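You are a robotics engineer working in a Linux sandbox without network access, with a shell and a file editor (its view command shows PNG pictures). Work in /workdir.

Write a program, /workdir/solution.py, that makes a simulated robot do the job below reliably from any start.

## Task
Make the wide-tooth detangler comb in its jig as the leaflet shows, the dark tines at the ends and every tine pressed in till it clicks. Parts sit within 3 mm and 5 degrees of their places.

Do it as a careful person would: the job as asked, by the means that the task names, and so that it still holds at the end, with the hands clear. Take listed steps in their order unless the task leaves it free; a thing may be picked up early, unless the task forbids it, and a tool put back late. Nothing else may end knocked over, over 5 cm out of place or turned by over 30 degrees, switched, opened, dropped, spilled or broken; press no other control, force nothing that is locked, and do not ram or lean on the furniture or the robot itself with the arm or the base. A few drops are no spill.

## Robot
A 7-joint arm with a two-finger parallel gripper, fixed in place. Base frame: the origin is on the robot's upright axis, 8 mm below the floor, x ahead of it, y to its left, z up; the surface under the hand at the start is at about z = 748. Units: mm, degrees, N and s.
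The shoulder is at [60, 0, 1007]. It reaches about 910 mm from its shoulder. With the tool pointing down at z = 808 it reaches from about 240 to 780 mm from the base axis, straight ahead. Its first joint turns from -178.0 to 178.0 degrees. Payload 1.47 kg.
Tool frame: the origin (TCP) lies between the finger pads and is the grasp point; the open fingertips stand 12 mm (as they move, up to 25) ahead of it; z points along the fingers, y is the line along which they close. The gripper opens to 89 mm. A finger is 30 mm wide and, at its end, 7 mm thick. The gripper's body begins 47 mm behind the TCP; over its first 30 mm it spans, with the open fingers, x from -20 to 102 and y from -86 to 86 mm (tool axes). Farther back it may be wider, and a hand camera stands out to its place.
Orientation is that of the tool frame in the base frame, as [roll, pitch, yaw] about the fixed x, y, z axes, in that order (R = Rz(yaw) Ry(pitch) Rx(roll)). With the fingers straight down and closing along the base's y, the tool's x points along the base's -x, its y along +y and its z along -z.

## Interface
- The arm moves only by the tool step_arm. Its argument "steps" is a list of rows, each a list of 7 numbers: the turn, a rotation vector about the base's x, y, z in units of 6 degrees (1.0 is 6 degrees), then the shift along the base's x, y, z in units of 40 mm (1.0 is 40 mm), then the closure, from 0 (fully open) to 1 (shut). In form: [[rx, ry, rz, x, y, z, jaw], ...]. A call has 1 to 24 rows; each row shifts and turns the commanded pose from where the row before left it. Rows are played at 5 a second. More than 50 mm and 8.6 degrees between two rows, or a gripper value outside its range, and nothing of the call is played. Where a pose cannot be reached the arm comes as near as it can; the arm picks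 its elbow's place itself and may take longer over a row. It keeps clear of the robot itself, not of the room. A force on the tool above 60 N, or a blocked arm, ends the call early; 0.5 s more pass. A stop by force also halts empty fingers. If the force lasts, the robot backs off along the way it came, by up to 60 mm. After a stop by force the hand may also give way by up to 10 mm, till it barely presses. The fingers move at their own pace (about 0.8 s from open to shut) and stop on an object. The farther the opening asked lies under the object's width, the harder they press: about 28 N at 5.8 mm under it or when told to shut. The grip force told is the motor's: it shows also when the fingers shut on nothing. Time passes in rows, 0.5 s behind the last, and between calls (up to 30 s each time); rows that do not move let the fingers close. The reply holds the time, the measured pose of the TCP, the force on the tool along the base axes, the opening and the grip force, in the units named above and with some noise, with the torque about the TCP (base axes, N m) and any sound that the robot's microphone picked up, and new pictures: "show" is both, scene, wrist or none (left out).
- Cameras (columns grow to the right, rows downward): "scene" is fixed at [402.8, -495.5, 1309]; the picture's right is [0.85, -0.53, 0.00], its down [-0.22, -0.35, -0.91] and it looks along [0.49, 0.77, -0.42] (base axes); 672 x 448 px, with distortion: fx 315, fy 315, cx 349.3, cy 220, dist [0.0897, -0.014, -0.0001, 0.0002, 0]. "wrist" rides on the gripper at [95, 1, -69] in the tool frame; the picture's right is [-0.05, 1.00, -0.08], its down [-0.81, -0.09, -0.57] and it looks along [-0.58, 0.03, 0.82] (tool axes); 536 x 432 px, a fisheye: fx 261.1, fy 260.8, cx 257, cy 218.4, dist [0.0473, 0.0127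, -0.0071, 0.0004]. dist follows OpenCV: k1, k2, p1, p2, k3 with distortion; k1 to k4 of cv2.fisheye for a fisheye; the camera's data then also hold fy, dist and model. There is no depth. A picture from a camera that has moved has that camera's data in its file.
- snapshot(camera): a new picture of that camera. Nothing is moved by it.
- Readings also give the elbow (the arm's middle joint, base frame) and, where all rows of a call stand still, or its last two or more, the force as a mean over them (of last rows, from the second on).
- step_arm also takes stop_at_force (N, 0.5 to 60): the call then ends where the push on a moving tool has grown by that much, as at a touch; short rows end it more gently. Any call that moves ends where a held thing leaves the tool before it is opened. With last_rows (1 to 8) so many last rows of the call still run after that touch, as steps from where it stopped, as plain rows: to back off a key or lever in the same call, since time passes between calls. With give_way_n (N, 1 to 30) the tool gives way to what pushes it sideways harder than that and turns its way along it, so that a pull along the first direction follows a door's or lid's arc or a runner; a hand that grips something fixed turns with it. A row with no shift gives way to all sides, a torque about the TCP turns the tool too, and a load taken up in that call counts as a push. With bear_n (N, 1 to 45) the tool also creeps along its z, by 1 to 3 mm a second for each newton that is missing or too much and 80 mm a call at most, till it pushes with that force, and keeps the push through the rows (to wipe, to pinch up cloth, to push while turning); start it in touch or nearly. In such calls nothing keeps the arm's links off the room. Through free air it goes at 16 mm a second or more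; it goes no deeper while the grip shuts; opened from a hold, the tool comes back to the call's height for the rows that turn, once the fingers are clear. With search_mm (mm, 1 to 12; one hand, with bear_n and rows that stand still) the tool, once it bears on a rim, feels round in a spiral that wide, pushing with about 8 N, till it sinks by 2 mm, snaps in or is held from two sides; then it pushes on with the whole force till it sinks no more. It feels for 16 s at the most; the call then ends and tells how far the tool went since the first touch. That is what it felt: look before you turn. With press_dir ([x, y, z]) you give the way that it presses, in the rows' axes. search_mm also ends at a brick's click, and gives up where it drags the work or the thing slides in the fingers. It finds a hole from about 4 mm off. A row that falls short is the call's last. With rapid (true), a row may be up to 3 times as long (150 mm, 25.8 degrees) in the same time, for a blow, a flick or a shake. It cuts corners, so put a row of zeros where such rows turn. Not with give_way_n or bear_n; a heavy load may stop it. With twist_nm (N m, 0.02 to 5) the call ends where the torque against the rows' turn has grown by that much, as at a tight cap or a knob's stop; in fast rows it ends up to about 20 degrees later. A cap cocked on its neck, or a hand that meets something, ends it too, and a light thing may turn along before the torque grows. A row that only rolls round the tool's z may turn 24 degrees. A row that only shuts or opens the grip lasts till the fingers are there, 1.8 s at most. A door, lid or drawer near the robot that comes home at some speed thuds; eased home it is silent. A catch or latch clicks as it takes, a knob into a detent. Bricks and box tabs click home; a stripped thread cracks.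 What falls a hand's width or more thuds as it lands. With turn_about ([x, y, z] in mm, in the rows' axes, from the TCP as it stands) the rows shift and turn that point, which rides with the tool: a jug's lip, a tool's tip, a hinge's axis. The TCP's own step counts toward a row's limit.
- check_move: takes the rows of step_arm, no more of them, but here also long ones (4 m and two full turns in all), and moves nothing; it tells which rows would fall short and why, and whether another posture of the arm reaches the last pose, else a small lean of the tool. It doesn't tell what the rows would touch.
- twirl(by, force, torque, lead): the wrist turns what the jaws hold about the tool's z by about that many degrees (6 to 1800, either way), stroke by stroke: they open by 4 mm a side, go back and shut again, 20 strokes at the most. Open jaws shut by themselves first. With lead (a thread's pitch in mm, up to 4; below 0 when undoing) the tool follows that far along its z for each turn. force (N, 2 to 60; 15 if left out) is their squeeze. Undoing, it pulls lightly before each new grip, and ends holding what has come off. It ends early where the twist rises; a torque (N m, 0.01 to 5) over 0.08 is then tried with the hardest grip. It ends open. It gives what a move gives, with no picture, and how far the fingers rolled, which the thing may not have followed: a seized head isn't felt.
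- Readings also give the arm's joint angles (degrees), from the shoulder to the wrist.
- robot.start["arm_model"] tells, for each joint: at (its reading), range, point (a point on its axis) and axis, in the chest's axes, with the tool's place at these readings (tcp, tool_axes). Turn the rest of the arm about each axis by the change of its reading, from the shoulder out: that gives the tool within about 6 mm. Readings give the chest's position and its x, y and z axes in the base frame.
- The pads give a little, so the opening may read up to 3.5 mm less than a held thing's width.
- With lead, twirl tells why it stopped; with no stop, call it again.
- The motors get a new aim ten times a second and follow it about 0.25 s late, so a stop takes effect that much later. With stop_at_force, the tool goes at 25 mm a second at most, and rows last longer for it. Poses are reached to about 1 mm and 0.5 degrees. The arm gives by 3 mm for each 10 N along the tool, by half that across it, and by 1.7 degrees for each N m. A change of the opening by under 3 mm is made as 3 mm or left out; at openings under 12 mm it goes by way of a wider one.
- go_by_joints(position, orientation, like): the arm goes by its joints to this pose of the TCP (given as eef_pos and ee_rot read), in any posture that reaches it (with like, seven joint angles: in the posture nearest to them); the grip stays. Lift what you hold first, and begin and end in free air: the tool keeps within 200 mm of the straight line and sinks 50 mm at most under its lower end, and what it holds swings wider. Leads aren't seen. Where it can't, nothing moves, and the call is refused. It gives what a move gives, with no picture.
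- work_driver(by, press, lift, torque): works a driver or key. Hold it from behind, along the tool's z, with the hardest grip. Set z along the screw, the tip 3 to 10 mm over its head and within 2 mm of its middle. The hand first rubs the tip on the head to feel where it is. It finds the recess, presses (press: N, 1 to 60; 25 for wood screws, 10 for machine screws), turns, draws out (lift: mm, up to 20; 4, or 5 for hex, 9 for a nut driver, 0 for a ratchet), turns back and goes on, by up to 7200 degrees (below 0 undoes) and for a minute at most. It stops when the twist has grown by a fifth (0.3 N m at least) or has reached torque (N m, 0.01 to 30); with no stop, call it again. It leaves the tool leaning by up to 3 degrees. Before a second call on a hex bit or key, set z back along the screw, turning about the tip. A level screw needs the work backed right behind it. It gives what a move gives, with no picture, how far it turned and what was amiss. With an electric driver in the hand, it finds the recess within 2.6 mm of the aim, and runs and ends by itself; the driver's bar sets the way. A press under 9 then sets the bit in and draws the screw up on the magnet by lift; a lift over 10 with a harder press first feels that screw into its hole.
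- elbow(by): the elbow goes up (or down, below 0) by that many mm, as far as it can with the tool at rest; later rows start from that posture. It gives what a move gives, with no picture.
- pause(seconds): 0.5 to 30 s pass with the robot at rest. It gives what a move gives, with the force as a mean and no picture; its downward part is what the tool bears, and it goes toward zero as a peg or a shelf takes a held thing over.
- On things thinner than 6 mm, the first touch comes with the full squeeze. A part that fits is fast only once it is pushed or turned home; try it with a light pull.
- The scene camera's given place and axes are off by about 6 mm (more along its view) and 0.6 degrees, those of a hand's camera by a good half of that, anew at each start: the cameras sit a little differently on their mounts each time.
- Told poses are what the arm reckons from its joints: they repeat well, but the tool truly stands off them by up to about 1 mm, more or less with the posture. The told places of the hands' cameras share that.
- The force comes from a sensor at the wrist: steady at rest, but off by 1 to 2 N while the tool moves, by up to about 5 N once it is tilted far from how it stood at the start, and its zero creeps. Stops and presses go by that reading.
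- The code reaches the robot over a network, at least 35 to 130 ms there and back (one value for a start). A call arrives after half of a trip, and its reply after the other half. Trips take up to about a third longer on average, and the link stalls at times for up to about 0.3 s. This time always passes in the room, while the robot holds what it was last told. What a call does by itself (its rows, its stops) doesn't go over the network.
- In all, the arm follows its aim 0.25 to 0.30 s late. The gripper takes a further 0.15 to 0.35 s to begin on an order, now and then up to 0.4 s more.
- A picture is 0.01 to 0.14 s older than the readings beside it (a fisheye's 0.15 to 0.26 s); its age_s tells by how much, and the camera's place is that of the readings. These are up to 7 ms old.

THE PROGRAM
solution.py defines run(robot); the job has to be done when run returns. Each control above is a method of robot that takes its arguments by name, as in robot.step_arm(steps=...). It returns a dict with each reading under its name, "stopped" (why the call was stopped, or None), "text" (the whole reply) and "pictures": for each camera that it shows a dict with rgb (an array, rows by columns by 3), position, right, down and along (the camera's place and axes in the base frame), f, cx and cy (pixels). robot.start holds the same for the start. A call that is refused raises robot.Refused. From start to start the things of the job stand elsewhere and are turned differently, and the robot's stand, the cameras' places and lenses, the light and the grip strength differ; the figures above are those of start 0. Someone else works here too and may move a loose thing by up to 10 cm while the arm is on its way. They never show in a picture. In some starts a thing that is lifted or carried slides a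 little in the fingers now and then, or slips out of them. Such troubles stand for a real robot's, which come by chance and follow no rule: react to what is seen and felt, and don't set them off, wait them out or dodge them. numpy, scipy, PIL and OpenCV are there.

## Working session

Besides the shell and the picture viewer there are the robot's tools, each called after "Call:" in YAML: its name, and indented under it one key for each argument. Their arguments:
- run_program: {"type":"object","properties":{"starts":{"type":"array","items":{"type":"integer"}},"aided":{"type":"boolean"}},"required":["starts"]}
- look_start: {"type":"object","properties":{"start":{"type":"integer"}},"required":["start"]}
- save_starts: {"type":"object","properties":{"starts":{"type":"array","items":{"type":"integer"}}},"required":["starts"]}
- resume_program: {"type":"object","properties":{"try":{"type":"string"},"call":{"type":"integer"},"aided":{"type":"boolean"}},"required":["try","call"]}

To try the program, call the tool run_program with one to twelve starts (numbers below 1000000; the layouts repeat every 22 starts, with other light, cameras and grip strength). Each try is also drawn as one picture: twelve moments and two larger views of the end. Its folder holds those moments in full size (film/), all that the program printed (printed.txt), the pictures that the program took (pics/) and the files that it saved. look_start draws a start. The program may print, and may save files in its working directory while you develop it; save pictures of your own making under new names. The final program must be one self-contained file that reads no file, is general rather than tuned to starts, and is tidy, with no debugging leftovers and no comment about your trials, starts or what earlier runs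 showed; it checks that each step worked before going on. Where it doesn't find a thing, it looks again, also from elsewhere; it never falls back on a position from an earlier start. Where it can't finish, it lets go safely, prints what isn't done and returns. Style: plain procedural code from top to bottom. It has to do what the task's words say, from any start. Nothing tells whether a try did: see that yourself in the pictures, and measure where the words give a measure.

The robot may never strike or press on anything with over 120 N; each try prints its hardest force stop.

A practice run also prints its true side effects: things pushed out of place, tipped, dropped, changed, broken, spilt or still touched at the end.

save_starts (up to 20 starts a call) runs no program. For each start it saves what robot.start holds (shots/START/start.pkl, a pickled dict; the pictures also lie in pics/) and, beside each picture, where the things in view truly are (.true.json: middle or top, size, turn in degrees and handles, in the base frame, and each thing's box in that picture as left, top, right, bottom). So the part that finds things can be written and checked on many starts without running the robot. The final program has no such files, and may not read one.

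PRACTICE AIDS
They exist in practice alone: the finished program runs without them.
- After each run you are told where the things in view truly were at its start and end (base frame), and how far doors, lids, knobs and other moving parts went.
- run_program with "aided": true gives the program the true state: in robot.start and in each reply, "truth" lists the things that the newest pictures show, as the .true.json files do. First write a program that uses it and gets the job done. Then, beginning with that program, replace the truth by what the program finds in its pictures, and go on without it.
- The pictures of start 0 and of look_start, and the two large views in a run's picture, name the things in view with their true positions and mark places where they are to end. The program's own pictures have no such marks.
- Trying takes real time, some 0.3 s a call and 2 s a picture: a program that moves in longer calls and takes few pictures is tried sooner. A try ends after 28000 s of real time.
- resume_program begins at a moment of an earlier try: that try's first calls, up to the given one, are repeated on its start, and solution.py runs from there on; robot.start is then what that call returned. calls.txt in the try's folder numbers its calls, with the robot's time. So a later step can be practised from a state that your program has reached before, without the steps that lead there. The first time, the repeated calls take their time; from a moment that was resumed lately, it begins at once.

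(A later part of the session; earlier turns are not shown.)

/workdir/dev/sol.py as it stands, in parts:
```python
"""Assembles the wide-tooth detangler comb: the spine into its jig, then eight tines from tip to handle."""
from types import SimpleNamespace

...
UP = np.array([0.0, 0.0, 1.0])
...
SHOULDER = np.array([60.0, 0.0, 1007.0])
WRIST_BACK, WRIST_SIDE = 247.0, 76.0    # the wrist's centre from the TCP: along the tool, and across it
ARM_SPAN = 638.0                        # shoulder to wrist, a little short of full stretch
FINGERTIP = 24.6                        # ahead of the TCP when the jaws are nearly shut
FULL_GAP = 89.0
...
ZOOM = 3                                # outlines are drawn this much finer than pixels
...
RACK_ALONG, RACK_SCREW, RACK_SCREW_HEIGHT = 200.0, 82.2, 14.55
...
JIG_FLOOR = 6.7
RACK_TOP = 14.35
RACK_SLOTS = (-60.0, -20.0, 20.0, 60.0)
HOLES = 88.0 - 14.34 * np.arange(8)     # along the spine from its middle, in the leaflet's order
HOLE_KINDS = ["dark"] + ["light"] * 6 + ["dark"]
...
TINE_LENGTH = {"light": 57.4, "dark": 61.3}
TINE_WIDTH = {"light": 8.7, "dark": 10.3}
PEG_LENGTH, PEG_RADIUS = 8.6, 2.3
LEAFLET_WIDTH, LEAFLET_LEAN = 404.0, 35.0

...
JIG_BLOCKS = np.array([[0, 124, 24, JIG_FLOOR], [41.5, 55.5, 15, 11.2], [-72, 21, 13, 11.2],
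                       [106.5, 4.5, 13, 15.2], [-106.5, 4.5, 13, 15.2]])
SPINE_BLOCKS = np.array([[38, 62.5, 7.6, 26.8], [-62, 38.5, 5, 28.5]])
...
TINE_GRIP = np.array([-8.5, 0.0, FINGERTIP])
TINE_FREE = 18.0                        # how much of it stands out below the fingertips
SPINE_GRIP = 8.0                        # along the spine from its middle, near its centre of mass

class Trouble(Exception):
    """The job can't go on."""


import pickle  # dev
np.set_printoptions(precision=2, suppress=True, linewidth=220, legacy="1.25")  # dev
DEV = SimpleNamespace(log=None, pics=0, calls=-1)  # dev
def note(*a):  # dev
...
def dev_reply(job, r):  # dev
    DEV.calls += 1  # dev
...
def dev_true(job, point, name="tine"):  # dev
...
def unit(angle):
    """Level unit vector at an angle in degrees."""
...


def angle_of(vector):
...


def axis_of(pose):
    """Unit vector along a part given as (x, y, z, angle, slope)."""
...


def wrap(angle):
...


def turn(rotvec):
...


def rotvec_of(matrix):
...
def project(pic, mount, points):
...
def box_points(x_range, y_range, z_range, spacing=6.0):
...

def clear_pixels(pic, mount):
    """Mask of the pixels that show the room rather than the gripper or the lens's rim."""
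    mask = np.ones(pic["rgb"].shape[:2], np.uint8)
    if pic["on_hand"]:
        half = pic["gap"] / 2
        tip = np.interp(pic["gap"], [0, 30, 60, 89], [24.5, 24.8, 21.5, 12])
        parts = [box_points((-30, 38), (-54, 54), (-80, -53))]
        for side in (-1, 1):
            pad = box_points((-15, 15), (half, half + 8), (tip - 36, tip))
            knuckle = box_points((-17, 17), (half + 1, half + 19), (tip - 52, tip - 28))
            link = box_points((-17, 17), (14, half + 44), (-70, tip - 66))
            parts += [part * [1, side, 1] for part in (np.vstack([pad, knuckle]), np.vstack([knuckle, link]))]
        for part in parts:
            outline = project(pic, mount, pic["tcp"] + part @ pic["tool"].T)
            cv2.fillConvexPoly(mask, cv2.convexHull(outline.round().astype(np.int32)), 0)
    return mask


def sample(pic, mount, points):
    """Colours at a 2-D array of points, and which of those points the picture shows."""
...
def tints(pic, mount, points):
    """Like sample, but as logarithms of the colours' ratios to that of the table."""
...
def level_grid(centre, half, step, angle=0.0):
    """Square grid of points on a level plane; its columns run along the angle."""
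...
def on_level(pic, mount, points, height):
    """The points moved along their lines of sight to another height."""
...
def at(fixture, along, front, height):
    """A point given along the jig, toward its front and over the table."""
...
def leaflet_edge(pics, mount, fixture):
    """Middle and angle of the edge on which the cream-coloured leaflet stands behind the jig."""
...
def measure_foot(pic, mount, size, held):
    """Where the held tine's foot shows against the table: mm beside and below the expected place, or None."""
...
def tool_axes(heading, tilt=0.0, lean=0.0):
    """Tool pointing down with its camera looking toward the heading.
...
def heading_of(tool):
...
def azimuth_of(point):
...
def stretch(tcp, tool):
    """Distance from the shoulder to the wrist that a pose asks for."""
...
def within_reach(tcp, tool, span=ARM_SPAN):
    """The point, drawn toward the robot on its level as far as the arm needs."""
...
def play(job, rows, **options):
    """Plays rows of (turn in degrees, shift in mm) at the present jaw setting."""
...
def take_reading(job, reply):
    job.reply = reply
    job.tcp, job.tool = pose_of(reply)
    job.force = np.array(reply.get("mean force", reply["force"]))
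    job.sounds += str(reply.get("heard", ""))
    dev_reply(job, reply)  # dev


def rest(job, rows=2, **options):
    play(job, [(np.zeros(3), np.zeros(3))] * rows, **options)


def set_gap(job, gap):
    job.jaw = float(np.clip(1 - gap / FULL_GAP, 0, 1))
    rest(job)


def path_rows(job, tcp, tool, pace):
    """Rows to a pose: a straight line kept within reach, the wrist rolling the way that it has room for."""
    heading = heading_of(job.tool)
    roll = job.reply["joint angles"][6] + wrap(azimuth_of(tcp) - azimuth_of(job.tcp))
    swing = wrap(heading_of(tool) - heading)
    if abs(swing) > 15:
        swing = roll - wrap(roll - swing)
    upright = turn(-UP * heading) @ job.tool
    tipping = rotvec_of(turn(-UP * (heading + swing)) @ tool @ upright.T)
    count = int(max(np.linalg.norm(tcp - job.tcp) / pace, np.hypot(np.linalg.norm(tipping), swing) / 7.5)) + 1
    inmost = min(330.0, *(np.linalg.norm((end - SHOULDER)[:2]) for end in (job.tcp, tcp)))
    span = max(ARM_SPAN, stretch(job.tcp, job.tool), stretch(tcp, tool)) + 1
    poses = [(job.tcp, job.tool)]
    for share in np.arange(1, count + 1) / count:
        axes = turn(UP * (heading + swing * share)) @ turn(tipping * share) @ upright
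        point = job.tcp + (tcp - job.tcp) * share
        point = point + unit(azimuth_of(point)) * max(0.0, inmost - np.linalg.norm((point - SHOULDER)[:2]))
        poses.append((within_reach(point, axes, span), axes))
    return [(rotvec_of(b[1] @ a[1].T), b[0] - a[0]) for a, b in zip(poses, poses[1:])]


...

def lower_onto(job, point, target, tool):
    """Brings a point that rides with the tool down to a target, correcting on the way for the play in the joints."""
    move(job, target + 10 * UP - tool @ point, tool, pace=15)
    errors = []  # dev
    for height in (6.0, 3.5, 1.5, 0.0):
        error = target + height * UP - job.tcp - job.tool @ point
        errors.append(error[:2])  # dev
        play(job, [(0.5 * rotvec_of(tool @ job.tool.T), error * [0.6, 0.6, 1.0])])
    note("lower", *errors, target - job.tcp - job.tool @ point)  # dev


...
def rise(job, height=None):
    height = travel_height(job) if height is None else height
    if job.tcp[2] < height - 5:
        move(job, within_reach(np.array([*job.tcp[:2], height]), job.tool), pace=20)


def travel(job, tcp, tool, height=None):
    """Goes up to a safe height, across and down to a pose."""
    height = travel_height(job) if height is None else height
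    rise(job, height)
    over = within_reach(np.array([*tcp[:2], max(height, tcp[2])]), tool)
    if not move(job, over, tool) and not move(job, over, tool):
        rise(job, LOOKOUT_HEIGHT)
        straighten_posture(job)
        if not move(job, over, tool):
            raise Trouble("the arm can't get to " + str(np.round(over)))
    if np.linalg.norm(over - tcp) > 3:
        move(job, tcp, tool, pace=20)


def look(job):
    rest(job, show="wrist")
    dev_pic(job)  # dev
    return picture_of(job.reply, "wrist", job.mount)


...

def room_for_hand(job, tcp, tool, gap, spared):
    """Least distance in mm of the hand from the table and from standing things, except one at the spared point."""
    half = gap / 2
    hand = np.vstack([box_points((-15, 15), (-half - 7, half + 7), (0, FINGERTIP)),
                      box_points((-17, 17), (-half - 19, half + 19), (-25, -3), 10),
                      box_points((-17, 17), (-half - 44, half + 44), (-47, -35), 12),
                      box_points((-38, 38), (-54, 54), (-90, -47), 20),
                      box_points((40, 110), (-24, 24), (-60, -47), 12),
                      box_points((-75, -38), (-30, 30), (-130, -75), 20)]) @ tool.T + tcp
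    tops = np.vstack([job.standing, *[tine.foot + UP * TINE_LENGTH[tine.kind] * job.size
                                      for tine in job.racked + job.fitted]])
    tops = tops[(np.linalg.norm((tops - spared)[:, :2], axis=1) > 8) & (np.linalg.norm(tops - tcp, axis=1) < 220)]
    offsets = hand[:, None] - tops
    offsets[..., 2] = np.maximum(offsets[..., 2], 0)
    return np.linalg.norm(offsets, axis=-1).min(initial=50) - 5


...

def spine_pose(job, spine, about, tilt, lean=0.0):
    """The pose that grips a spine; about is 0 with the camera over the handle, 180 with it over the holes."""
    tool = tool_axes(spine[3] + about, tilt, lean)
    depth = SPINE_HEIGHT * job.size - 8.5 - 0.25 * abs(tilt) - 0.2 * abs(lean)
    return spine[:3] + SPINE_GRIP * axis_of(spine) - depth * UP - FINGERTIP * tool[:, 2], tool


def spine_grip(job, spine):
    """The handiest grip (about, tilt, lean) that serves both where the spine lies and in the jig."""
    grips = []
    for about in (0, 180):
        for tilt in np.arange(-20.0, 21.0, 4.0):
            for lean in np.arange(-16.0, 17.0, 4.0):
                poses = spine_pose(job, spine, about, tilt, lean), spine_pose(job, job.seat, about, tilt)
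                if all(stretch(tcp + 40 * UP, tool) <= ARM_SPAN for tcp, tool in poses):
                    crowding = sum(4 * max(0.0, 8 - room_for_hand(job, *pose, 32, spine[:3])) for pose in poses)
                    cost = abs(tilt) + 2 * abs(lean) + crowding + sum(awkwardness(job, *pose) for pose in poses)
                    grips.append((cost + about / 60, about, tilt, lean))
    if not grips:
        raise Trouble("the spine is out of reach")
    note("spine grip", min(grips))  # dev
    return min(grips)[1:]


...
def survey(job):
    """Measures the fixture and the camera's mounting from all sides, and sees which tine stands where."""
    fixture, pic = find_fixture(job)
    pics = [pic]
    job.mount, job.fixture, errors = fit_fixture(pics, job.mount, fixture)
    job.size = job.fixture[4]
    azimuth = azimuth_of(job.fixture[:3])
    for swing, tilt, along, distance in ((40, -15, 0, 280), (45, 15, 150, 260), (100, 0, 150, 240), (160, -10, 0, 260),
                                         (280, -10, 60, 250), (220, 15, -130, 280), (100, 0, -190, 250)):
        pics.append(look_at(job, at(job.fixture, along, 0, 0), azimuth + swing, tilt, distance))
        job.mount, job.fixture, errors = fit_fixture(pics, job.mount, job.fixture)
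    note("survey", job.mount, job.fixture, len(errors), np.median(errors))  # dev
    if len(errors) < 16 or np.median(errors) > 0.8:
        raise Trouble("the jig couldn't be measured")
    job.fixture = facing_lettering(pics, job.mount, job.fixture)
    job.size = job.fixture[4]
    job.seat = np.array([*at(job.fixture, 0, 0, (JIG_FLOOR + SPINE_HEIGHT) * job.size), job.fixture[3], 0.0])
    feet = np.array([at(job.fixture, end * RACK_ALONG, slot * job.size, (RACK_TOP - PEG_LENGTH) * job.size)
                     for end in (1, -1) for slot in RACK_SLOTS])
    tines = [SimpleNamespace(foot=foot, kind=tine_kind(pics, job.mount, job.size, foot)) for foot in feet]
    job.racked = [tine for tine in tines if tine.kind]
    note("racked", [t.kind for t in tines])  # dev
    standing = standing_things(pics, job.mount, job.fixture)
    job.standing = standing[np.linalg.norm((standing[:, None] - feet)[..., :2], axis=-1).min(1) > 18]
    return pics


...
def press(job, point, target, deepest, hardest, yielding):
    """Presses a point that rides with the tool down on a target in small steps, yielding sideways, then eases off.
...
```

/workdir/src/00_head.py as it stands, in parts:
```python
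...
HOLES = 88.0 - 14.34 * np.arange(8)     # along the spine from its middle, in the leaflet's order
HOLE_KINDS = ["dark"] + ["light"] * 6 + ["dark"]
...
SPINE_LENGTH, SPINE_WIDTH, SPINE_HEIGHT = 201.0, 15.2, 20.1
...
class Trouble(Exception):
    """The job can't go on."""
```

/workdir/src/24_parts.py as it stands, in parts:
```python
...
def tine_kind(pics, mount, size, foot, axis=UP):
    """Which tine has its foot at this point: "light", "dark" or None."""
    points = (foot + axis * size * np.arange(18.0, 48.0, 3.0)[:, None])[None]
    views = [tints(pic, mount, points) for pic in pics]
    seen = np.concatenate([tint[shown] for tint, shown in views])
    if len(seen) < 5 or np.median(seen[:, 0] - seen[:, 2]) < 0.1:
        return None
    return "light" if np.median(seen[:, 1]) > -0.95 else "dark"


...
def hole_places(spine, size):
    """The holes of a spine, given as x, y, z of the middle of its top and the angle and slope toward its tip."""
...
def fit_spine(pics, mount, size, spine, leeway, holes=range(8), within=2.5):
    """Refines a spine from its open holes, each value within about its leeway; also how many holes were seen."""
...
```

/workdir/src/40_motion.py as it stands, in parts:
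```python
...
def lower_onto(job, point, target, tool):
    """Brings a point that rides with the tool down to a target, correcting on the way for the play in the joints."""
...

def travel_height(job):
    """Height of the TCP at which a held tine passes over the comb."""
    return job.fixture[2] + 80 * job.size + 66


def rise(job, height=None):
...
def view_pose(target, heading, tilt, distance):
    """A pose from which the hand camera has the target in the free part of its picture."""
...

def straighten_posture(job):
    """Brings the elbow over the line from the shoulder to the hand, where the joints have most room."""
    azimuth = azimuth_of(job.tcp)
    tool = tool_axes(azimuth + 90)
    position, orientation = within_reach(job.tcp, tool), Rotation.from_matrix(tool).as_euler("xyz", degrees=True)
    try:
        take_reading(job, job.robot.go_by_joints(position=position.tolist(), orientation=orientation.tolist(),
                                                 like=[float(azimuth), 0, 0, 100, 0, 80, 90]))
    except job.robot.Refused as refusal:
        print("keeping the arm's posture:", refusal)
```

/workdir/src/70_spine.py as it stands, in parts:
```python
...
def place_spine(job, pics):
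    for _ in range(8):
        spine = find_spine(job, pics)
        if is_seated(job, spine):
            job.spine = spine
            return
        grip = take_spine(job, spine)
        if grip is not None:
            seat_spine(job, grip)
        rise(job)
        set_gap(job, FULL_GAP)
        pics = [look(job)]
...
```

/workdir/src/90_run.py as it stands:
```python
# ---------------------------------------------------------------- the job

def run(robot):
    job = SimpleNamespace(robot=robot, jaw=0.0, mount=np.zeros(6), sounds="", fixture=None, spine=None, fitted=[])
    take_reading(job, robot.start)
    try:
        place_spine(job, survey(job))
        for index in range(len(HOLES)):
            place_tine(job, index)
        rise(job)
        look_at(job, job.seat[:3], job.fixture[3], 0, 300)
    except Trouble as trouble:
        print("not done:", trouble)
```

```bash
cd /workdir && python3 - <<'E'
import re
def sub(f,a,b):
    s=open('src/'+f).read(); assert a in s,(f,a); open('src/'+f,'w').write(s.replace(a,b))
sub('00_head.py','RACK_TOP = 14.35\n','RACK_TOP = 14.35\nRACK_BLOCK = np.array([15, 90, RACK_TOP])\n')
sub('00_head.py','LEAFLET_WIDTH, LEAFLET_LEAN = 404.0','LEAFLET_WIDTH, LEAFLET_LEAN = 410.0')
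sub('00_head.py','SPINE_GRIP = 8.0 ','FLAT_TILT = -52.0                       # as flat as the hand can lie over the table\nSPINE_GRIP = 8.0 ')
sub('00_head.py','''    """The job can't go on."""
''','''    """The job can't go on."""


class Mishap(Exception):
    """A step didn't work, say a part slipped out or wasn't there; it takes a new look and another go."""
''')
sub('40_motion.py','''    dev_reply(job, reply)  # dev
''','''    dev_reply(job, reply)  # dev
    if job.holding:
        job.last_seen = job.tcp
        if reply["finger_gap"] < 0.45 * job.holding or "left the tool" in reply["text"]:
            job.holding = 0.0
            raise Mishap("the part slipped out of the fingers")
''')
sub('40_motion.py','''    job.jaw = float(np.clip(1 - gap / FULL_GAP, 0, 1))
    rest(job)
''','''    job.jaw, job.holding = float(np.clip(1 - gap / FULL_GAP, 0, 1)), 0.0
    rest(job)


def grip_part(job, width):
    """Shuts the fingers and makes sure that they hold something of this width."""
    gap = job.reply["finger_gap"]
    set_gap(job, 0)
    note("gap", job.reply["finger_gap"], width, job.force, job.reply["finger_force"])  # dev
    job.last_seen = job.tcp
    if not 0.85 * width < job.reply["finger_gap"] < 1.12 * width:
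        set_gap(job, gap)
        raise Mishap("the fingers didn't get the part")
    job.holding = job.reply["finger_gap"]
''')
s=open('src/40_motion.py').read()
a=s.index('def path_rows'); b=s.index('def lower_onto')
s=s[:a]+'''def path_poses(job, start, tcp, tool, pace):
    """The way to a pose: a straight line kept within reach, the wrist rolling the way that it has room for."""
    heading = heading_of(job.tool)
    roll = job.reply["joint angles"][6] + wrap(azimuth_of(tcp) - azimuth_of(start))
    swing = wrap(heading_of(tool) - heading)
    if abs(swing) > 15:
        swing = roll - wrap(roll - swing)
    upright = turn(-UP * heading) @ job.tool
    tipping = rotvec_of(turn(-UP * (heading + swing)) @ tool @ upright.T)
    count = int(max(np.linalg.norm(tcp - start) / pace, np.hypot(np.linalg.norm(tipping), swing) / 7.5)) + 1
    inmost = min(330.0, *(np.linalg.norm((end - SHOULDER)[:2]) for end in (start, tcp)))
    span = max(ARM_SPAN, stretch(start, job.tool), stretch(tcp, tool)) + 1
    poses = [(start, job.tool)]
    for share in np.arange(1, count + 1) / count:
        axes = turn(UP * (heading + swing * share)) @ turn(tipping * share) @ upright
        point = start + (tcp - start) * share
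        point = point + unit(azimuth_of(point)) * max(0.0, inmost - np.linalg.norm((point - SHOULDER)[:2]))
        poses.append((within_reach(point, axes, span), axes))
    return poses


def move(job, tcp, tool=None, pace=35.0, **options):
    """Moves to a pose at pace mm a row; False if the move ended early."""
    poses = path_poses(job, job.tcp, tcp, job.tool if tool is None else tool, pace)
    return play(job, [(rotvec_of(b[1] @ a[1].T), b[0] - a[0]) for a, b in zip(poses, poses[1:])], **options)


def approach(job, tcp, tool):
    """Brings the open fingers down to a grip from above, ready to stop at a touch."""
    if not move(job, tcp + 10 * UP, tool, pace=5, stop_at_force=6):
        job.last_seen = tcp
        raise Mishap("something was in the fingers' way")


'''+s[b:]
s=s.replace('''    errors = []  # dev
''','').replace('''        errors.append(error[:2])  # dev
''','').replace('''    note("lower", *errors, target - job.tcp - job.tool @ point)  # dev
''','')
s=s.replace('''def travel(job, tcp, tool, height=None):''','''def travel(job, tcp, tool, height=None, pace=35.0):''')
s=s.replace("if not move(job, over, tool) and not move(job, over, tool):","if not move(job, over, tool, pace) and not move(job, over, tool, pace):").replace("if not move(job, over, tool):","if not move(job, over, tool, pace):")
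s=s.replace("if job.tcp[2] < height - 5:","if job.tcp[2] < height - 1.5:")
s=s.replace('''def look(job):''','''def clear_height(job, tcp, tool, load=None):
    """The least height from a pose's own up at which the hand, and a load of points in its frame, can go there."""
    hand = hand_points(job.reply["finger_gap"])
    for height in tcp[2] + np.arange(0.0, 200.0, 8.0):
        start = within_reach(np.array([*job.tcp[:2], max(height, job.tcp[2])]), job.tool)
        poses = path_poses(job, start, within_reach(np.array([*tcp[:2], height]), tool), tool, 12.0)
        if all(room(job, point + hand @ axes.T) > 7 and (load is None or room(job, point + load @ axes.T) > 3.5)
               for point, axes in poses):
            break
    return height


def carry(job, tcp, tool, load):
    """Takes a held part to a pose gently and low over the table, where a slip does it least harm."""
    height = clear_height(job, tcp, tool, load)
    note("carry", ((tcp - job.fixture[:3]) @ turn(UP * job.fixture[3])).round(), round(height - tcp[2]))  # dev
    travel(job, tcp, tool, height, pace=20.0)


def look(job):''')
open('src/40_motion.py','w').write(s)

s=open('src/50_plan.py').read()
a=s.index('def room_for_hand'); b=s.index('def spine_pose')
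s=s[:a]+'''def hand_points(gap):
    """Points that fill the hand and the wrist, in the tool frame."""
    half, tip = gap / 2, fingertip(gap)
    finger = np.vstack([box_points((-15, 15), (half - 3, half + 7), (tip - 28, tip), 5),
                        box_points((-17, 17), (half, half + 19), (tip - 50, tip - 28), 10)])
    return np.vstack([finger, finger * [1, -1, 1],
                      box_points((-17, 17), (-half - 44, half + 44), (-47, tip - 60), 13),
                      box_points((-38, 38), (-54, 54), (-90, -47), 20),
                      box_points((40, 110), (-24, 24), (-60, -47), 14),
                      box_points((-75, -38), (-30, 30), (-130, -75), 30),
                      box_points((-55, 55), (-55, 55), (-300, -130), 60)])


def room(job, points, spared=None, table=True):
    """How near in mm the points come to anything, except a thing standing at the spared point; below 0 within it."""
    local = (points - job.fixture[:3]) @ turn(UP * job.fixture[3])
    along, half_along, half_front, top = job.blocks.T
    blocks = np.maximum(np.maximum(abs(local[:, :1] - along) - half_along, abs(local[:, 1:2]) - half_front),
                        local[:, 2:] - top)
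    edge, angle = job.leaflet
    leaflet = np.maximum((points - edge) @ axis_of([0, 0, 0, angle + 90, LEAFLET_LEAN]),
                         abs((points - edge) @ unit(angle)) - 0.62 * LEAFLET_WIDTH)
    tops = np.vstack([job.standing, *[tine.foot + UP * TINE_LENGTH[tine.kind] * job.size
                                      for tine in job.racked + job.fitted]])
    if spared is not None:
        tops = tops[np.linalg.norm((tops - spared)[:, :2], axis=1) > 8]
    low = points[local[:, 2] < 125]
    offsets = low[:, None] - tops[np.linalg.norm(tops - points[local[:, 2].argmin()], axis=1) < 240]
    offsets[..., 2] = np.maximum(offsets[..., 2], 0)
    posts = np.linalg.norm(offsets, axis=-1).min(initial=40) - 5
    return min(blocks.min(), leaflet.min(), posts, local[:, 2].min() if table else np.inf)


def room_for_hand(job, tcp, tool, gap, **options):
    return room(job, tcp + hand_points(gap) @ tool.T, **options)


def wrist_room(tcp, tool):
    """How many degrees of roll a pose leaves the wrist."""
    return abs(angle_of((SHOULDER - tcp) @ tool))


def awkwardness(job, tcp, tool, gap, spared):
    """Cost of a grip for the wrist's roll and for coming near other things."""
    return (2 * max(0.0, 25 - wrist_room(tcp, tool))
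            + 4 * max(0.0, 12 - room_for_hand(job, tcp + 6 * UP, tool, gap, spared=spared)))


def standing_grip(job, tine):
    """The most upright grip of a standing tine that the arm reaches with room to lift; None if there is none."""
    grips = []
    for heading in job.fixture[3] + np.arange(-180.0, 180.0, 10.0):
        for tilt in np.arange(0.0, 30.0, 2.0):
            tool = tool_axes(heading, tilt)
            tcp = tine.foot + UP * (TINE_FREE + 0.3 * tilt) - tool @ TINE_GRIP
            if stretch(tcp + 40 * UP, tool) <= ARM_SPAN:
                cost = tilt + 0.12 * abs(heading - job.fixture[3]) + awkwardness(job, tcp, tool, 22, tine.foot)
                grips.append(SimpleNamespace(cost=cost, tcp=tcp, tool=tool, tilt=tilt))
                break
    return min(grips, key=lambda grip: grip.cost, default=None)


def flat_grip(job, tine):
    """The grip of a tine lying on the table from which the hand can stand it up; its ease is below 0 if it won't do."""
    tool, width = tool_axes(angle_of(tine.axis), FLAT_TILT), TINE_WIDTH[tine.kind] * job.size
    corner = np.array([*(tine.foot + 29 * job.size * tine.axis)[:2], job.fixture[2] + 0.8])
    tcp = corner - tool @ [-15, 0, FINGERTIP]
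    span, bend = stretch(tcp, tool), np.linalg.norm(((SHOULDER - tcp) @ tool)[:2])
    wrist = (tcp - WRIST_BACK * tool[:, 2] - job.fixture[:3]) @ turn(UP * job.fixture[3])
    ease = min((ARM_SPAN - 10 - span) / 3, (span - 370) / 3, (bend - 280) / 4, wrist_room(tcp, tool) - 35,
               wrist[1] + 40, 320 - abs(wrist[0]), 15 - 150 * abs(tine.axis[2]),
               10 * (job.fixture[2] + 8 - (tine.foot + 25 * tine.axis)[2]))
    if ease > 0:
        ease = min(ease, room_for_hand(job, tcp, tool, width + 12, table=False) - 6)
    return SimpleNamespace(ease=ease, tcp=tcp, tool=tool, gap=width + 12, width=width)


def loose_grip(job, tine):
    """The best grip from above, by its sides or its ends, of a tine that lies or leans anywhere; None if there is none.

    Grips much like one that has failed there count as worse.
    """
    length, width = TINE_LENGTH[tine.kind] * job.size, TINE_WIDTH[tine.kind] * job.size
    ways = [(about, station * job.size, width, width + slack, cost) for about in (0, 180)
            for station, extra in ((14, 2), (22, 0), (31, 1)) for slack, cost in ((12, extra), (5, extra + 8))]
    if abs(tine.axis[2]) < 0.2:
        ways += [(about, length / 2, length, length + 12, 14) for about in (90, 270)]
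    grips = []
    for (about, station, across, gap, cost), tilt, shift in product(ways, (0, 12, -12, 24, -24), (0, 8, -8, 12.5, -12.5)):
        tool = tool_axes(angle_of(tine.axis) + about, tilt)
        tcp = tine.foot + station * tine.axis - tool @ [shift, 0, fingertip(gap)]
        if tilt * shift < 0 or stretch(tcp + 30 * UP, tool) > ARM_SPAN + 6:
            continue
        hand = tcp + hand_points(gap) @ tool.T
        for depth in (6.0, 3.3, 2.0):
            beside = room(job, hand + (3 - depth) * UP)
            if beside > 0.5:
                spot = tcp - depth * UP
                failures = sum(np.linalg.norm(spot - place) < 6 and abs(tool[:, 1] @ side) > 0.9 for place, side in job.tried)
                total = (cost + 0.15 * abs(tilt) + 0.3 * abs(shift) + 30 / depth + 8 * max(0.0, 3.8 - beside)
                         + 2 * max(0.0, 25 - wrist_room(tcp, tool)) + 12 * failures)
                grips.append(SimpleNamespace(cost=total, tcp=spot, tool=tool, gap=gap, width=across))
                grips[-1].what = about, station, round(gap), tilt, shift, depth, round(beside, 1)  # dev
    return min(grips, key=lambda grip: grip.cost, default=None)


def laying_pose(job, held):
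    """Where to lay the held tine down in front of the jig so that it can be gripped flat."""
    tilt = min(np.arange(FLAT_TILT, 21.0, 2.0), key=lambda t: abs(tool_axes(0, t)[2] @ held.axis) + abs(t) / 500)
    middle = held.foot + held.axis * TINE_LENGTH[held.kind] * job.size / 2
    poses = []
    for along, front, angle in product((-60, 0, 60), (75, 110), range(0, 360, 10)):
        place = at(job.fixture, along, front, 4.5)
        tool = tool_axes(angle - angle_of(tool_axes(0, tilt) @ held.axis), tilt)
        tcp = place - tool @ middle
        ease = flat_grip(job, tine_at([*place, angle, 0], job.size, held.kind)).ease
        poses.append((min(ease, wrist_room(tcp, tool) - 25) - np.linalg.norm(tcp - job.tcp) / 100, tcp, tool))
    return max(poses, key=lambda pose: pose[0])[1:]


'''+s[b:]
s=s.replace('''                    crowding = sum(4 * max(0.0, 8 - room_for_hand(job, *pose, 32, spine[:3])) for pose in poses)
                    cost = abs(tilt) + 2 * abs(lean) + crowding + sum(awkwardness(job, *pose) for pose in poses)
''','''                    cost = abs(tilt) + 2 * abs(lean) + sum(awkwardness(job, *pose, 32, spine[:3]) for pose in poses)
''')
open('src/50_plan.py','w').write(s)
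sub('00_head.py','from types import','from itertools import product\nfrom types import')
sub('10_camera.py','''def clear_pixels''','''def fingertip(gap):
    """How far ahead of the TCP the fingers end; they swing on an arc as they open."""
    return FINGERTIP - 56.6 + np.sqrt(57**2 - (max(gap, 30) / 2 - 8.5)**2)


def clear_pixels''')
sub('10_camera.py','''        half = pic["gap"] / 2
        tip = np.interp(pic["gap"], [0, 30, 60, 89], [24.5, 24.8, 21.5, 12])
''','''        half, tip = pic["gap"] / 2, fingertip(pic["gap"])
''')
sub('60_survey.py','SimpleNamespace(foot=foot, kind=','SimpleNamespace(foot=foot, axis=UP, kind=')
sub('60_survey.py','''    return pics
''','''    job.slots = feet
    racks = [[end * RACK_ALONG, *RACK_BLOCK * job.size] for end in (1, -1)]
    job.blocks = np.vstack([JIG_BLOCKS * job.size, racks])
    job.leaflet = leaflet_edge(pics, job.mount, job.fixture)
    return pics
''')
E
cat > src/27_loose.py <<'E'
def tine_points(tine, size, stations=None):
    """Rings of points round a tine: at the ends of its peg, its shaft and its taper, or at so many even stations."""
    length, radius = TINE_LENGTH[tine.kind], TINE_WIDTH[tine.kind] / 2
    heights = np.array([0, PEG_LENGTH, PEG_LENGTH, 0.6 * length, length - 1.5, length]) * size
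    radii = np.array([PEG_RADIUS, PEG_RADIUS, radius, radius, 2.1, 0.8]) * size
    if stations:
        even = np.linspace(0, heights[-1], stations)
        heights, radii = even, np.interp(even, heights, radii)
    first = np.cross(tine.axis, [0.6, 0.1, -0.8])
    first /= np.linalg.norm(first)
    angles = np.linspace(0, 2 * np.pi, 16, endpoint=False)[:, None]
    ring = np.cos(angles) * first + np.sin(angles) * np.cross(tine.axis, first)
    return (tine.foot + heights[:, None, None] * tine.axis + radii[:, None, None] * ring).reshape(-1, 3)


def tine_outline(pic, mount, size, tine):
    """The pixels that span a tine's peg, and those that span its body."""
    return np.split(project(pic, mount, tine_points(tine, size)), [32])


def tine_at(pose, size, kind):
    """The tine with its middle at pose[:3] and the angle and slope of its axis in pose[3:]."""
    axis = axis_of(pose)
    return SimpleNamespace(foot=pose[:3] - axis * TINE_LENGTH[kind] * size / 2, axis=axis, kind=kind)


def stray_warmth(job, pic):
    """A picture of how wood-coloured each pixel is, in which the known parts of the comb are masked."""
    tint = np.log(cv2.GaussianBlur(pic["rgb"].astype(np.float32), (0, 0), 0.6) / pic["ground"] + 0.04)
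    outlines = [part for tine in job.racked + job.fitted for part in tine_outline(pic, job.mount, job.size, tine)]
    for along, half_along, half_front, top in SPINE_BLOCKS * job.size:
        corners = box_points((along - half_along, along + half_along), (-half_front, half_front), (JIG_FLOOR + 4, top))
        outlines.append(project(pic, job.mount, job.fixture[:3] + corners @ turn(-UP * job.fixture[3])))
    free = pic["clear"].copy()
    for outline in outlines:
        cv2.fillConvexPoly(free, cv2.convexHull(outline.round().astype(np.int32)), 0)
    return dict(pic, rgb=(tint[..., 0] - tint[..., 2]).astype(np.float32), clear=cv2.erode(free, np.ones((5, 5))))


def warm_patches(job, warmth):
    """Tine-sized patches of wood colour on the table, short of the leaflet: (point, warmth) of each."""
    step = 1.5
    grid = level_grid(at(job.fixture, 0, 0, 5), 400, step, job.fixture[3])
    edge, angle = job.leaflet
    level, shown = sample(warmth, job.mount, grid)
    shown &= ((grid - edge) @ unit(angle + 90) > -12) | (abs((grid - edge) @ unit(angle)) > 0.55 * LEAFLET_WIDTH)
    shown &= abs((grid - job.fixture[:3]) @ unit(job.fixture[3] + 90) - 50) < 250
    warm = cv2.GaussianBlur(level * shown, (0, 0), 1.0) > 0.15
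    count, labels, stats, _ = cv2.connectedComponentsWithStats(warm.astype(np.uint8))
    patches = [labels == k for k in range(1, count) if 50 < stats[k, cv2.CC_STAT_AREA] * step**2 < 2500]
    return [(grid[patch].mean(0), np.percentile(level[patch], 70)) for patch in patches]


def overlap(views, mount, size, tine, grown=0):
    """Sum of the pictures' weights within a tine's outline, and the unmasked area there, both in square mm."""
    total = np.zeros(2)
    for pic, weights in views:
        parts = [((part + 0.5) * ZOOM - 0.5).round().astype(np.int32) for part in tine_outline(pic, mount, size, tine)]
        corner = np.maximum(np.vstack(parts).min(0) - grown, 0)
        right, bottom = np.maximum(np.vstack(parts).max(0) + grown + 1, 0)
        window = weights[corner[1]:bottom, corner[0]:right]
        if window.size:
            inside = np.zeros(window.shape[:2], np.uint8)
            for part in parts:
                cv2.fillConvexPoly(inside, cv2.convexHull(part - corner), 1)
            inside = cv2.dilate(inside, np.ones((2 * grown + 1,) * 2))
            cell = (np.linalg.norm(tine.foot + 30 * tine.axis - pic["position"]) / pic["f"] / ZOOM)**2
            total += np.array(cv2.mean(window, inside)[:2]) * cv2.countNonZero(inside) * cell
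    return total


def fit_tine(job, maps, point, level, kind, sockets):
    """The lying, leaning or standing tine that a patch in the first of the warmth pictures is; None if it isn't one.

    Sockets are the places of a tine's foot in the empty holes where it may stand.
    """
    views = []
    for pic in maps:
        weights = np.dstack([np.clip(2 * pic["rgb"] / level - 1, -1, 1) * pic["clear"], pic["clear"]])
        views.append((pic, cv2.resize(weights, None, fx=ZOOM, fy=ZOOM)))

    def misfit(pose):
        tine = tine_at(pose, job.size, kind)
        sunk = max(0.0, job.fixture[2] - tine_points(tine, job.size)[:, 2].min())
        return 2.0 * (pose[2] - job.fixture[2]) + 30 * sunk - overlap(views, job.mount, job.size, tine)[0]

    def refined(pose, scale):
        simplex = pose + scale * np.vstack([np.zeros(5), np.diag([1, 1, 1, 2, 3])])
        return minimize(misfit, pose, method="Nelder-Mead",
                        options=dict(initial_simplex=simplex, xatol=0.15, fatol=1, maxfev=250)).x

    slopes = ((0, 5), (0, 12), (0, 19), (0, 32), (-25, 15), (25, 15), (-55, 25), (60, 27), (85, 30))
    guesses = [min((np.array([*on_level(maps[0], job.mount, point, job.fixture[2] + height), angle, slope])
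                    for angle in range(0, 360, 12)), key=misfit) for slope, height in slopes]
    guesses += [np.array([*(foot + UP * TINE_LENGTH[kind] * job.size / 2), 0, 90])
                for foot in sockets if np.linalg.norm((foot - point)[:2]) < 50]
    pose = min((refined(guess, 4) for guess in guesses), key=misfit)
    ways = [refined(refined(way, 2), 0.7) for way in (pose, pose * [1, 1, 1, 1, -1] + [0, 0, 0, 180, 0])]
    tine = tine_at(min(ways, key=misfit), job.size, kind)
    inner, outer = (overlap(views, job.mount, job.size, tine, grown) for grown in (0, 4 * ZOOM))
    contrast = inner[0] / (inner[1] + 40) - (outer[0] - inner[0]) / (outer[1] - inner[1] + 40)
    note("fit tine", kind, (min(ways, key=misfit)[:3] - job.fixture[:3]) @ turn(UP * job.fixture[3]), min(ways, key=misfit)[3:] - [job.fixture[3], 0], "contrast", contrast, inner.round(), "ways", np.round(sorted(map(misfit, ways))), "level", level, dev_true(job, min(ways, key=misfit)[:3]))  # dev
    return tine if contrast > 1.0 and inner[0] > 0.3 * inner[1] + 40 else None


E
cat > /tmp/t3.py <<'E'
import sys,glob; sys.path.insert(0,'dev')
from sol import *
for r in ('012_start1','015_start5','014_start3','013_start9','018_start12','018_start7','018_start16','011_start4'):
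    out={'comb':[], 'end ':[]}
    for f in sorted(glob.glob(f'runs/{r}/p*.pkl'))[2:12]:
        p,j=pickle.load(open(f,'rb'))
        for t in p['truth'] or []:
            if 'tine' in t['name'] and t['centre'][2]>700:
                ti,sh=tints(p,j['mount'],np.array(t['centre'])+box_points((-1,1),(-1,1),(0,0),1)[None])
                m=np.median(ti[0],0)
                if sh.all() and m[0]-m[2]>0.15: out[t['name'][:4]].append([m[0]-m[2],(m[0]-m[1])/(m[0]-m[2]),m[1]-m[2],m[1]])
    for k,v in out.items(): print(r,k,len(v),np.percentile(v,[10,50,90],axis=0).T.round(2).tolist())
E
sh dev/build.sh; python3 /tmp/t3.py
```

```text
012_start1 comb 41 [[0.32, 0.36, 0.45], [0.33, 0.36, 0.41], [0.2, 0.23, 0.3], [-0.25, 0.05, 0.14]]
012_start1 end  12 [[0.2, 0.24, 0.41], [0.44, 0.87, 0.91], [0.02, 0.03, 0.24], [-0.92, -0.86, -0.35]]
015_start5 comb 42 [[0.29, 0.32, 0.37], [0.33, 0.36, 0.4], [0.18, 0.21, 0.24], [-0.11, -0.03, 0.07]]
015_start5 end  18 [[0.25, 0.29, 0.36], [0.71, 0.75, 0.81], [0.05, 0.07, 0.1], [-1.51, -1.02, -0.73]]
014_start3 comb 20 [[0.31, 0.33, 0.4], [0.33, 0.36, 0.39], [0.2, 0.21, 0.26], [-0.46, -0.16, 0.01]]
014_start3 end  18 [[0.16, 0.22, 0.29], [0.7, 0.88, 1.0], [0.0, 0.03, 0.07], [-1.75, -1.4, -0.92]]
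013_start9 comb 40 [[0.3, 0.37, 0.42], [0.35, 0.37, 0.4], [0.17, 0.23, 0.27], [-0.02, 0.05, 0.13]]
013_start9 end  7 [[0.23, 0.28, 0.31], [0.79, 0.85, 0.9], [0.02, 0.04, 0.07], [-1.04, -0.83, -0.73]]
018_start12 comb 38 [[0.38, 0.42, 0.49], [0.35, 0.38, 0.4], [0.24, 0.26, 0.3], [-0.42, -0.16, -0.03]]
018_start12 end  12 [[0.26, 0.35, 0.4], [0.63, 0.7, 0.85], [0.05, 0.11, 0.14], [-1.68, -1.44, -1.29]]
018_start7 comb 32 [[0.35, 0.43, 0.48], [0.35, 0.38, 0.4], [0.22, 0.26, 0.3], [-0.53, -0.35, -0.15]]
018_start7 end  7 [[0.27, 0.28, 0.34], [0.67, 0.78, 0.94], [0.02, 0.07, 0.1], [-1.62, -1.58, -1.48]]
018_start16 comb 33 [[0.35, 0.43, 0.48], [0.26, 0.32, 0.35], [0.24, 0.29, 0.33], [-0.49, -0.23, -0.11]]
018_start16 end  10 [[0.26, 0.3, 0.35], [0.6, 0.65, 0.72], [0.08, 0.11, 0.13], [-1.68, -1.52, -1.33]]
011_start4 comb 32 [[0.43, 0.5, 0.59], [0.32, 0.35, 0.36], [0.29, 0.33, 0.39], [-0.46, -0.25, -0.1]]
011_start4 end  10 [[0.32, 0.41, 0.49], [0.68, 0.72, 0.75], [0.09, 0.12, 0.14], [-1.64, -1.54, -1.42]]
```

```bash
cd /workdir && cat > dev/ed.py <<'E'
def sub(f,a,b):
    s=open('/workdir/src/'+f).read(); assert s.count(a)==1,(f,a,s.count(a)); open('/workdir/src/'+f,'w').write(s.replace(a,b))
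def func(f,name,text):
    """Replaces a whole top-level function."""
    s=open('/workdir/src/'+f).read(); a=s.index('def '+name+'(')
    b=s.find('\n\n\n',a)
    open('/workdir/src/'+f,'w').write(s[:a]+(text.strip('\n')+'\n\n\n' if text else '')+(s[b+3:] if b>0 else ''))
E
python3 - <<'E'
import sys; sys.path.insert(0,'dev')
from ed import *
sub('24_parts.py','''    if len(seen) < 5 or np.median(seen[:, 0] - seen[:, 2]) < 0.1:
        return None
    return "light" if np.median(seen[:, 1]) > -0.95 else "dark"
''','''    red, green, blue = seen.T
    if len(seen) < 5 or np.median(red - blue) < 0.1:
        return None
    return "light" if np.median(red - green) < 0.53 * np.median(red - blue) else "dark"
''')
sub('70_spine.py','''            job.spine = spine
''','''            job.spine = spine
            job.blocks = np.vstack([job.blocks, SPINE_BLOCKS * job.size])
''')
E
cat > src/75_strays.py <<'E'
# ---------------------------------------------------------------- tines that have gone astray

def look_round(job, spot):
    """Pictures of a place on the table from three sides."""
    return [look_clear(job, spot, azimuth_of(spot) + swing, tilt, 250) for swing, tilt in ((35, 12), (115, 4), (205, 8))]


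def find_stray(job, kind, sockets):
    """Looks for a tine of this kind, first where one was last known to be, then all over the table; None if in vain."""
    lookouts = [at(job.fixture, along, front, 0) for front in (110, -40) for along in (0, 230, -230)]
    lookouts.sort(key=lambda spot: np.linalg.norm(spot - job.last_seen))
    hint, visited = np.array([*job.last_seen[:2], job.fixture[2]]), []
    for number, lookout in enumerate([hint] + lookouts):
        wide = look_clear(job, lookout, azimuth_of(lookout) + (70 if number else 35), 0, 330)
        spots = [spot for spot, _ in warm_patches(job, stray_warmth(job, wide))]
        spots += [foot for foot in sockets if np.linalg.norm((foot - lookout)[:2]) < 25]
        crowded = [room(job, spot[None] + 45 * UP) < 0 for spot in spots]
        for k in np.argsort([np.linalg.norm(spot - hint) + 300 * near for spot, near in zip(spots, crowded)]):
            if sum(np.linalg.norm(spots[k] - spot) < 40 for spot in visited) <= min(number, 1):
                visited.append(spots[k])
                tine = stray_at(job, spots[k], kind, sockets)
                if tine is not None:
                    return tine
    return None


def stray_at(job, spot, kind, sockets):
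    """The tine of this kind that close pictures show about a spot, or None."""
    note("stray?", ((spot - job.fixture[:3]) @ turn(UP * job.fixture[3])).round())  # dev
    pics = look_round(job, spot)
    maps = [stray_warmth(job, pic) for pic in pics]
    for first in range(len(maps)):
        for point, level in warm_patches(job, maps[first]):
            if np.linalg.norm(point - spot) < 70:
                tine = fit_tine(job, maps[first:] + maps[:first], point, level, kind, sockets)
                if tine is not None and tine_kind(pics, job.mount, job.size, tine.foot, tine.axis) == kind:
                    return tine
    return None


def held_as(job, tine, tilt=None):
    """A tine just gripped, in the tool frame; tilt is the tool's tilt that stands it upright."""
    return SimpleNamespace(kind=tine.kind, foot=(tine.foot - job.tcp) @ job.tool, axis=tine.axis @ job.tool, tilt=tilt)


def reach_down(job, grip):
    """Sets the open fingers round a lying tine, as deep as the grip asks or the ground allows."""
    set_gap(job, grip.gap)
    travel(job, grip.tcp + 35 * UP, grip.tool, clear_height(job, grip.tcp + 100 * UP, grip.tool))
    approach(job, grip.tcp, grip.tool)
    lower_onto(job, np.zeros(3), grip.tcp + 8 * UP, grip.tool)
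    touch, _ = press(job, np.zeros(3), grip.tcp, 3.5, lambda way: TOUCH)
    if touch is not None and touch < -3:
        raise Mishap("the fingers met something beside the tine")


def take_flat_tine(job, tine, grip):
    """Grips a lying tine with the hand leaning over its tip; returns how it is held."""
    reach_down(job, grip)
    ground = (job.tcp + job.tool @ [-15, 0, FINGERTIP])[2]
    note("ground", ground - job.fixture[2])  # dev
    grip_part(job, grip.width)
    heading = heading_of(job.tool)
    foot = job.tcp + unit(heading) * ((tine.foot - job.tcp) @ unit(heading))
    foot[2] = ground + grip.width / 2
    held = held_as(job, SimpleNamespace(kind=tine.kind, foot=foot, axis=unit(heading)), FLAT_TILT + 90)
    held.foot[1] = 0
    return held


def move_loose_tine(job, tine):
    """Takes a tine from an awkward place or posture and lays it down where it is easy to grip."""
    grip = loose_grip(job, tine)
    if grip is None:
        raise Mishap("there is no room to grip the stray tine")
    note("loose grip", grip.cost, grip.what)  # dev
    job.tried.append((grip.tcp, grip.tool[:, 1]))
    reach_down(job, grip)
    move(job, job.tcp + UP * (fingertip(grip.width) - fingertip(grip.gap)))
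    grip_part(job, grip.width)
    lay_down(job, held_as(job, tine))


def lay_down(job, held):
    tcp, tool = laying_pose(job, held)
    move(job, job.tcp + 12 * UP, pace=5)
    carry(job, tcp + 14 * UP, tool, tine_points(held, job.size, 10))
    move(job, job.tcp - 24 * UP, pace=1.5, stop_at_force=3)
    note("laid", job.tcp - tcp)  # dev
    set_gap(job, job.holding + 8)
    move(job, job.tcp + 15 * UP, pace=5)


E
cat > src/80_tines.py <<'E'
# ---------------------------------------------------------------- fitting the tines

def take_standing_tine(job, tines):
    """Grips the handiest of some standing tines; returns how it is held."""
    grips = [(standing_grip(job, tine), tine) for tine in tines]
    grip, tine = min(grips, key=lambda pair: pair[0].cost if pair[0] else np.inf)
    if grip is None:
        raise Trouble("a tine is out of reach")
    note("TAKE", tine.kind, tine.foot, "cost", grip.cost, "heading", wrap(heading_of(grip.tool) - job.fixture[3]), "tilt", grip.tilt)  # dev
    job.jaw = 1 - 22 / FULL_GAP
    travel(job, grip.tcp + 55 * UP, grip.tool)
    job.racked = [other for other in job.racked if other is not tine]
    approach(job, grip.tcp, grip.tool)
    lower_onto(job, np.zeros(3), grip.tcp, grip.tool)
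    grip_part(job, TINE_WIDTH[tine.kind] * job.size)
    held = held_as(job, tine, grip.tilt)
    held.foot[1] = 0
    return held


def bring_tine(job, held, index):
    """Carries the held tine round the front of the jig to its hole; measures both there and corrects the held foot."""
    angle, load = job.fixture[3], tine_points(held, job.size, 10)
    along, front, _ = (job.tcp + job.tool @ held.foot - job.fixture[:3]) @ turn(UP * angle)
    move(job, job.tcp + 14 * job.size * UP, pace=5)
    low, stops = RACK_TOP * job.size + 5, []
    if abs(along) > 150 and held.tilt < 30:
        lane = np.sign(along) * 158
        stops = [(lane, front, low, job.tool), (lane, max(front, 55), low, job.tool)]
    high = (JIG_FLOOR + SPINE_HEIGHT) * job.size + 8
    for *place, tool in stops + [(HOLES[index] * job.size - 10, 50, high, tool_axes(angle, -20))]:
        carry(job, at(job.fixture, *place) - tool @ held.foot, tool, load)
    pic = look(job)
    job.spine, seen = fit_spine([pic], job.mount, job.size, job.seat, np.array([1, 1, 0.01, 0.2, 0.01]), range(index, 8))
    note("holes", (job.spine - job.seat)[:3] @ turn(UP * angle), (job.spine - job.seat)[3], seen, dev_true(job, job.seat[:3], "spine"))  # dev
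    sight = measure_foot(pic, job.mount, job.size, held)
    note("foot", np.array(sight), dev_true(job, job.tcp + job.tool @ (held.foot + held.axis * TINE_LENGTH[held.kind] * job.size / 2)), held.tilt + 20, held.foot)  # dev
    if sight is not None:
        beside, below = sight
        held.foot = held.foot + [0, beside, 0] - held.axis * (below - 1.5 if abs(below - 1.5) > 2 else 0)


def caught_sideways(job):
    """Whether the held tine resists a nudge to either side, as it does with its peg in a hole."""
    side, forces = job.tool[:, 1], []
    for shift in (2.0, -4.0, 2.0):
        play(job, [(np.zeros(3), shift * side)] + [(np.zeros(3), np.zeros(3))] * 2)
        forces.append(job.force @ side)
    note("nudge", np.array(forces))  # dev
    return forces[1] - forces[0] > 1.5


def insert_tine(job, held, index):
    """Feels the held tine into its hole, presses as hard as the grip bears and lets go; True if it clicked."""
    flat = held.tilt > 30
    heading = job.fixture[3] - (28 if flat else 0)
    tool, hole = tool_axes(heading, held.tilt), hole_places(job.spine, job.size)[index]
    beside = 32 * unit(job.fixture[3] + 90) - 6 * unit(job.fixture[3])
    move(job, hole + beside + 14 * UP - tool @ held.foot, tool, pace=15)
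    firm = 9.0 if flat else 30.0
    for ahead, left in PROBES:
        target = hole + ahead * unit(heading) + left * unit(heading + 90)
        lower_onto(job, held.foot, target + 3 * UP, tool)
        _, way = press(job, held.foot, target, PEG_LENGTH * job.size + 1, lambda way: firm if way > 0.5 else 7.0, not flat)
        clicked = "snap" in job.sounds
        if clicked or way > 0.5 and caught_sideways(job):
            set_gap(job, 22)
            return clicked
    lay_down(job, held)
    raise Mishap("the tine didn't find its hole")


def press_from_above(job, index):
    """Presses a started tine home with the shut fingertips; True at its click."""
    tool = tool_axes(job.fixture[3])
    top = hole_places(job.spine, job.size)[index] + (TINE_LENGTH[HOLE_KINDS[index]] - PEG_LENGTH) * job.size * UP
    travel(job, top + 24 * UP - tool @ TINE_GRIP, tool, top[2] + FINGERTIP + 24)
    set_gap(job, 0)
    lower_onto(job, TINE_GRIP, top + 10 * UP, tool)
    press(job, TINE_GRIP, top, 4.0, lambda way: 36.0)
    return "snap" in job.sounds


def fetch_tine(job, index, strays_first):
    """Gets a tine for a hole, a stray one before those in the racks.

    Returns how it is held, or None if it already stands in that hole.
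    """
    kind = HOLE_KINDS[index]
    racked = [tine for tine in job.racked if tine.kind == kind]
    started = hole_places(job.spine, job.size)[index] - 4 * UP
    sockets = [started] + [slot for slot in job.slots if all(np.any(tine.foot != slot) for tine in job.racked)]
    for _ in range(4):
        astray = len(racked) < HOLE_KINDS[index:].count(kind) and (strays_first or not racked)
        tine = find_stray(job, kind, sockets) if astray else None
        if tine is None:
            if not racked:
                raise Trouble(f"no {kind} tine was found")
            return take_standing_tine(job, racked)
        job.last_seen = tine.foot + 30 * tine.axis
        if tine.axis[2] > 0.97:
            socket = min(sockets, key=lambda foot: np.linalg.norm(foot - tine.foot))
            if np.linalg.norm((socket - tine.foot)[:2]) > 4:
                socket = np.array([*job.last_seen[:2], tine.foot[2]])
            standing = SimpleNamespace(foot=socket, axis=UP, kind=kind)
            return None if socket is started else take_standing_tine(job, [standing])
        grip = flat_grip(job, tine)
        note("flat ease", grip.ease)  # dev
        if grip.ease > 0 and all(np.linalg.norm(grip.tcp - place) > 6 for place, _ in job.tried):
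            job.tried.append((grip.tcp, grip.tool[:, 1]))
            return take_flat_tine(job, tine, grip)
        move_loose_tine(job, tine)
        clear_hand(job)
    raise Mishap("the stray tine won't stay where it is laid")


def clear_hand(job):
    rise(job)
    set_gap(job, FULL_GAP)


def place_tine(job, index):
    """Fits a tine into a hole, trying again after each mishap until it has clicked."""
    for attempt in range(16):
        try:
            held = fetch_tine(job, index, attempt < 8)
            if held is not None:
                bring_tine(job, held, index)
            if held is not None and insert_tine(job, held, index) or press_from_above(job, index):
                foot = hole_places(job.spine, job.size)[index] - UP * PEG_LENGTH * job.size
                job.fitted.append(SimpleNamespace(foot=foot, axis=UP, kind=HOLE_KINDS[index]))
                note("RESULT", index, attempt)  # dev
                return
            raise Mishap("it didn't click")
        except Mishap as mishap:
            print(f"tine {index + 1}: {mishap}")
            note("MISHAP", mishap, ((job.tcp - job.fixture[:3]) @ turn(UP * job.fixture[3])).round())  # dev
            clear_hand(job)
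    raise Trouble(f"tine {index + 1} wouldn't go in")


E
python3 - <<'E'
import sys; sys.path.insert(0,'dev')
from ed import *
sub('40_motion.py','def travel_height(job):','''def press(job, point, target, deepest, hardest, yielding=False):
    """Presses a point that rides with the tool down on a target in small steps, then eases off.

    It stops at a click, so many mm below the target, or at the force that hardest gives for the way made since
    the touch. Sideways it yields, or else keeps to the target and wiggles once the force is high.
    Returns the depth of the touch and that way.
    """
    rest(job)
    unloaded, aim, touch = job.force, job.tcp.copy(), None
    inward = -unit(azimuth_of(job.tcp))
    job.sounds = ""
    for count in range(45):
        push, off = job.force - unloaded, target - job.tcp - job.tool @ point
        note("   press", -off @ turn(UP * job.fixture[3]), push @ turn(UP * job.fixture[3]), job.reply["finger_gap"], job.sounds)  # dev
        if touch is None and push[2] > TOUCH:
            touch = off[2]
        way = 0.0 if touch is None else off[2] - touch
        if "snap" in job.sounds or off[2] > deepest or push[2] > hardest(way):
            break
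        if touch is None:
            step = off * [0.5, 0.5, 0] - 1.5 * UP
        else:
            # The arm gives under load, and outward as it does; the aim leads it by as much.
            wiggle = 0.0 if yielding else np.clip((push[2] - 23) / 2, 0, 3)
            sideways = 0.2 * push if yielding else 0.8 * (off + wiggle * unit(45 * count))
            step = (0.25 * inward - UP) * (0.7 if wiggle else 2.0)
            step[:2] += np.clip(sideways[:2], -0.8 - wiggle / 2, 0.8 + wiggle / 2)
        aim = aim + step if play(job, [(np.zeros(3), step)]) else job.tcp
    play(job, [(np.zeros(3), (job.tcp - aim) / 2)] * 2)
    note("   eased", job.force - unloaded, touch, way)  # dev
    return touch, way


def travel_height(job):''')
sub('40_motion.py','def straighten_posture(job):','''def look_clear(job, target, heading, tilt, distance):
    """Like look_at, but from as much higher as keeps the hand off the leaflet."""
    tcp, tool = view_pose(target, heading, tilt, distance)
    tcp = tcp + unit(azimuth_of(tcp)) * max(0.0, 250 - np.linalg.norm((tcp - SHOULDER)[:2]))
    tcp[2] = max(tcp[2], travel_height(job))
    tcp[2] = clear_height(job, tcp, tool)
    travel(job, within_reach(tcp, tool), tool, tcp[2])
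    return look(job)


def straighten_posture(job):''')
sub('00_head.py','SPINE_GRIP = 8.0 ','''TOUCH = 1.8                             # N
PROBES = ((0, 0), (-2.5, 0), (1.3, 2.2), (1.3, -2.2), (-1.8, -2.6), (-1.8, 2.6), (3.2, 0), (-5, 0))
SPINE_GRIP = 8.0 ''')
sub('90_run.py','fitted=[])','fitted=[],\n                          holding=0.0, last_seen=None, tried=[])')
sub('60_survey.py','    job.slots = feet\n','    job.slots, job.last_seen = feet, job.seat[:3]\n')
E
sh dev/build.sh
```

```text
(no output)
```

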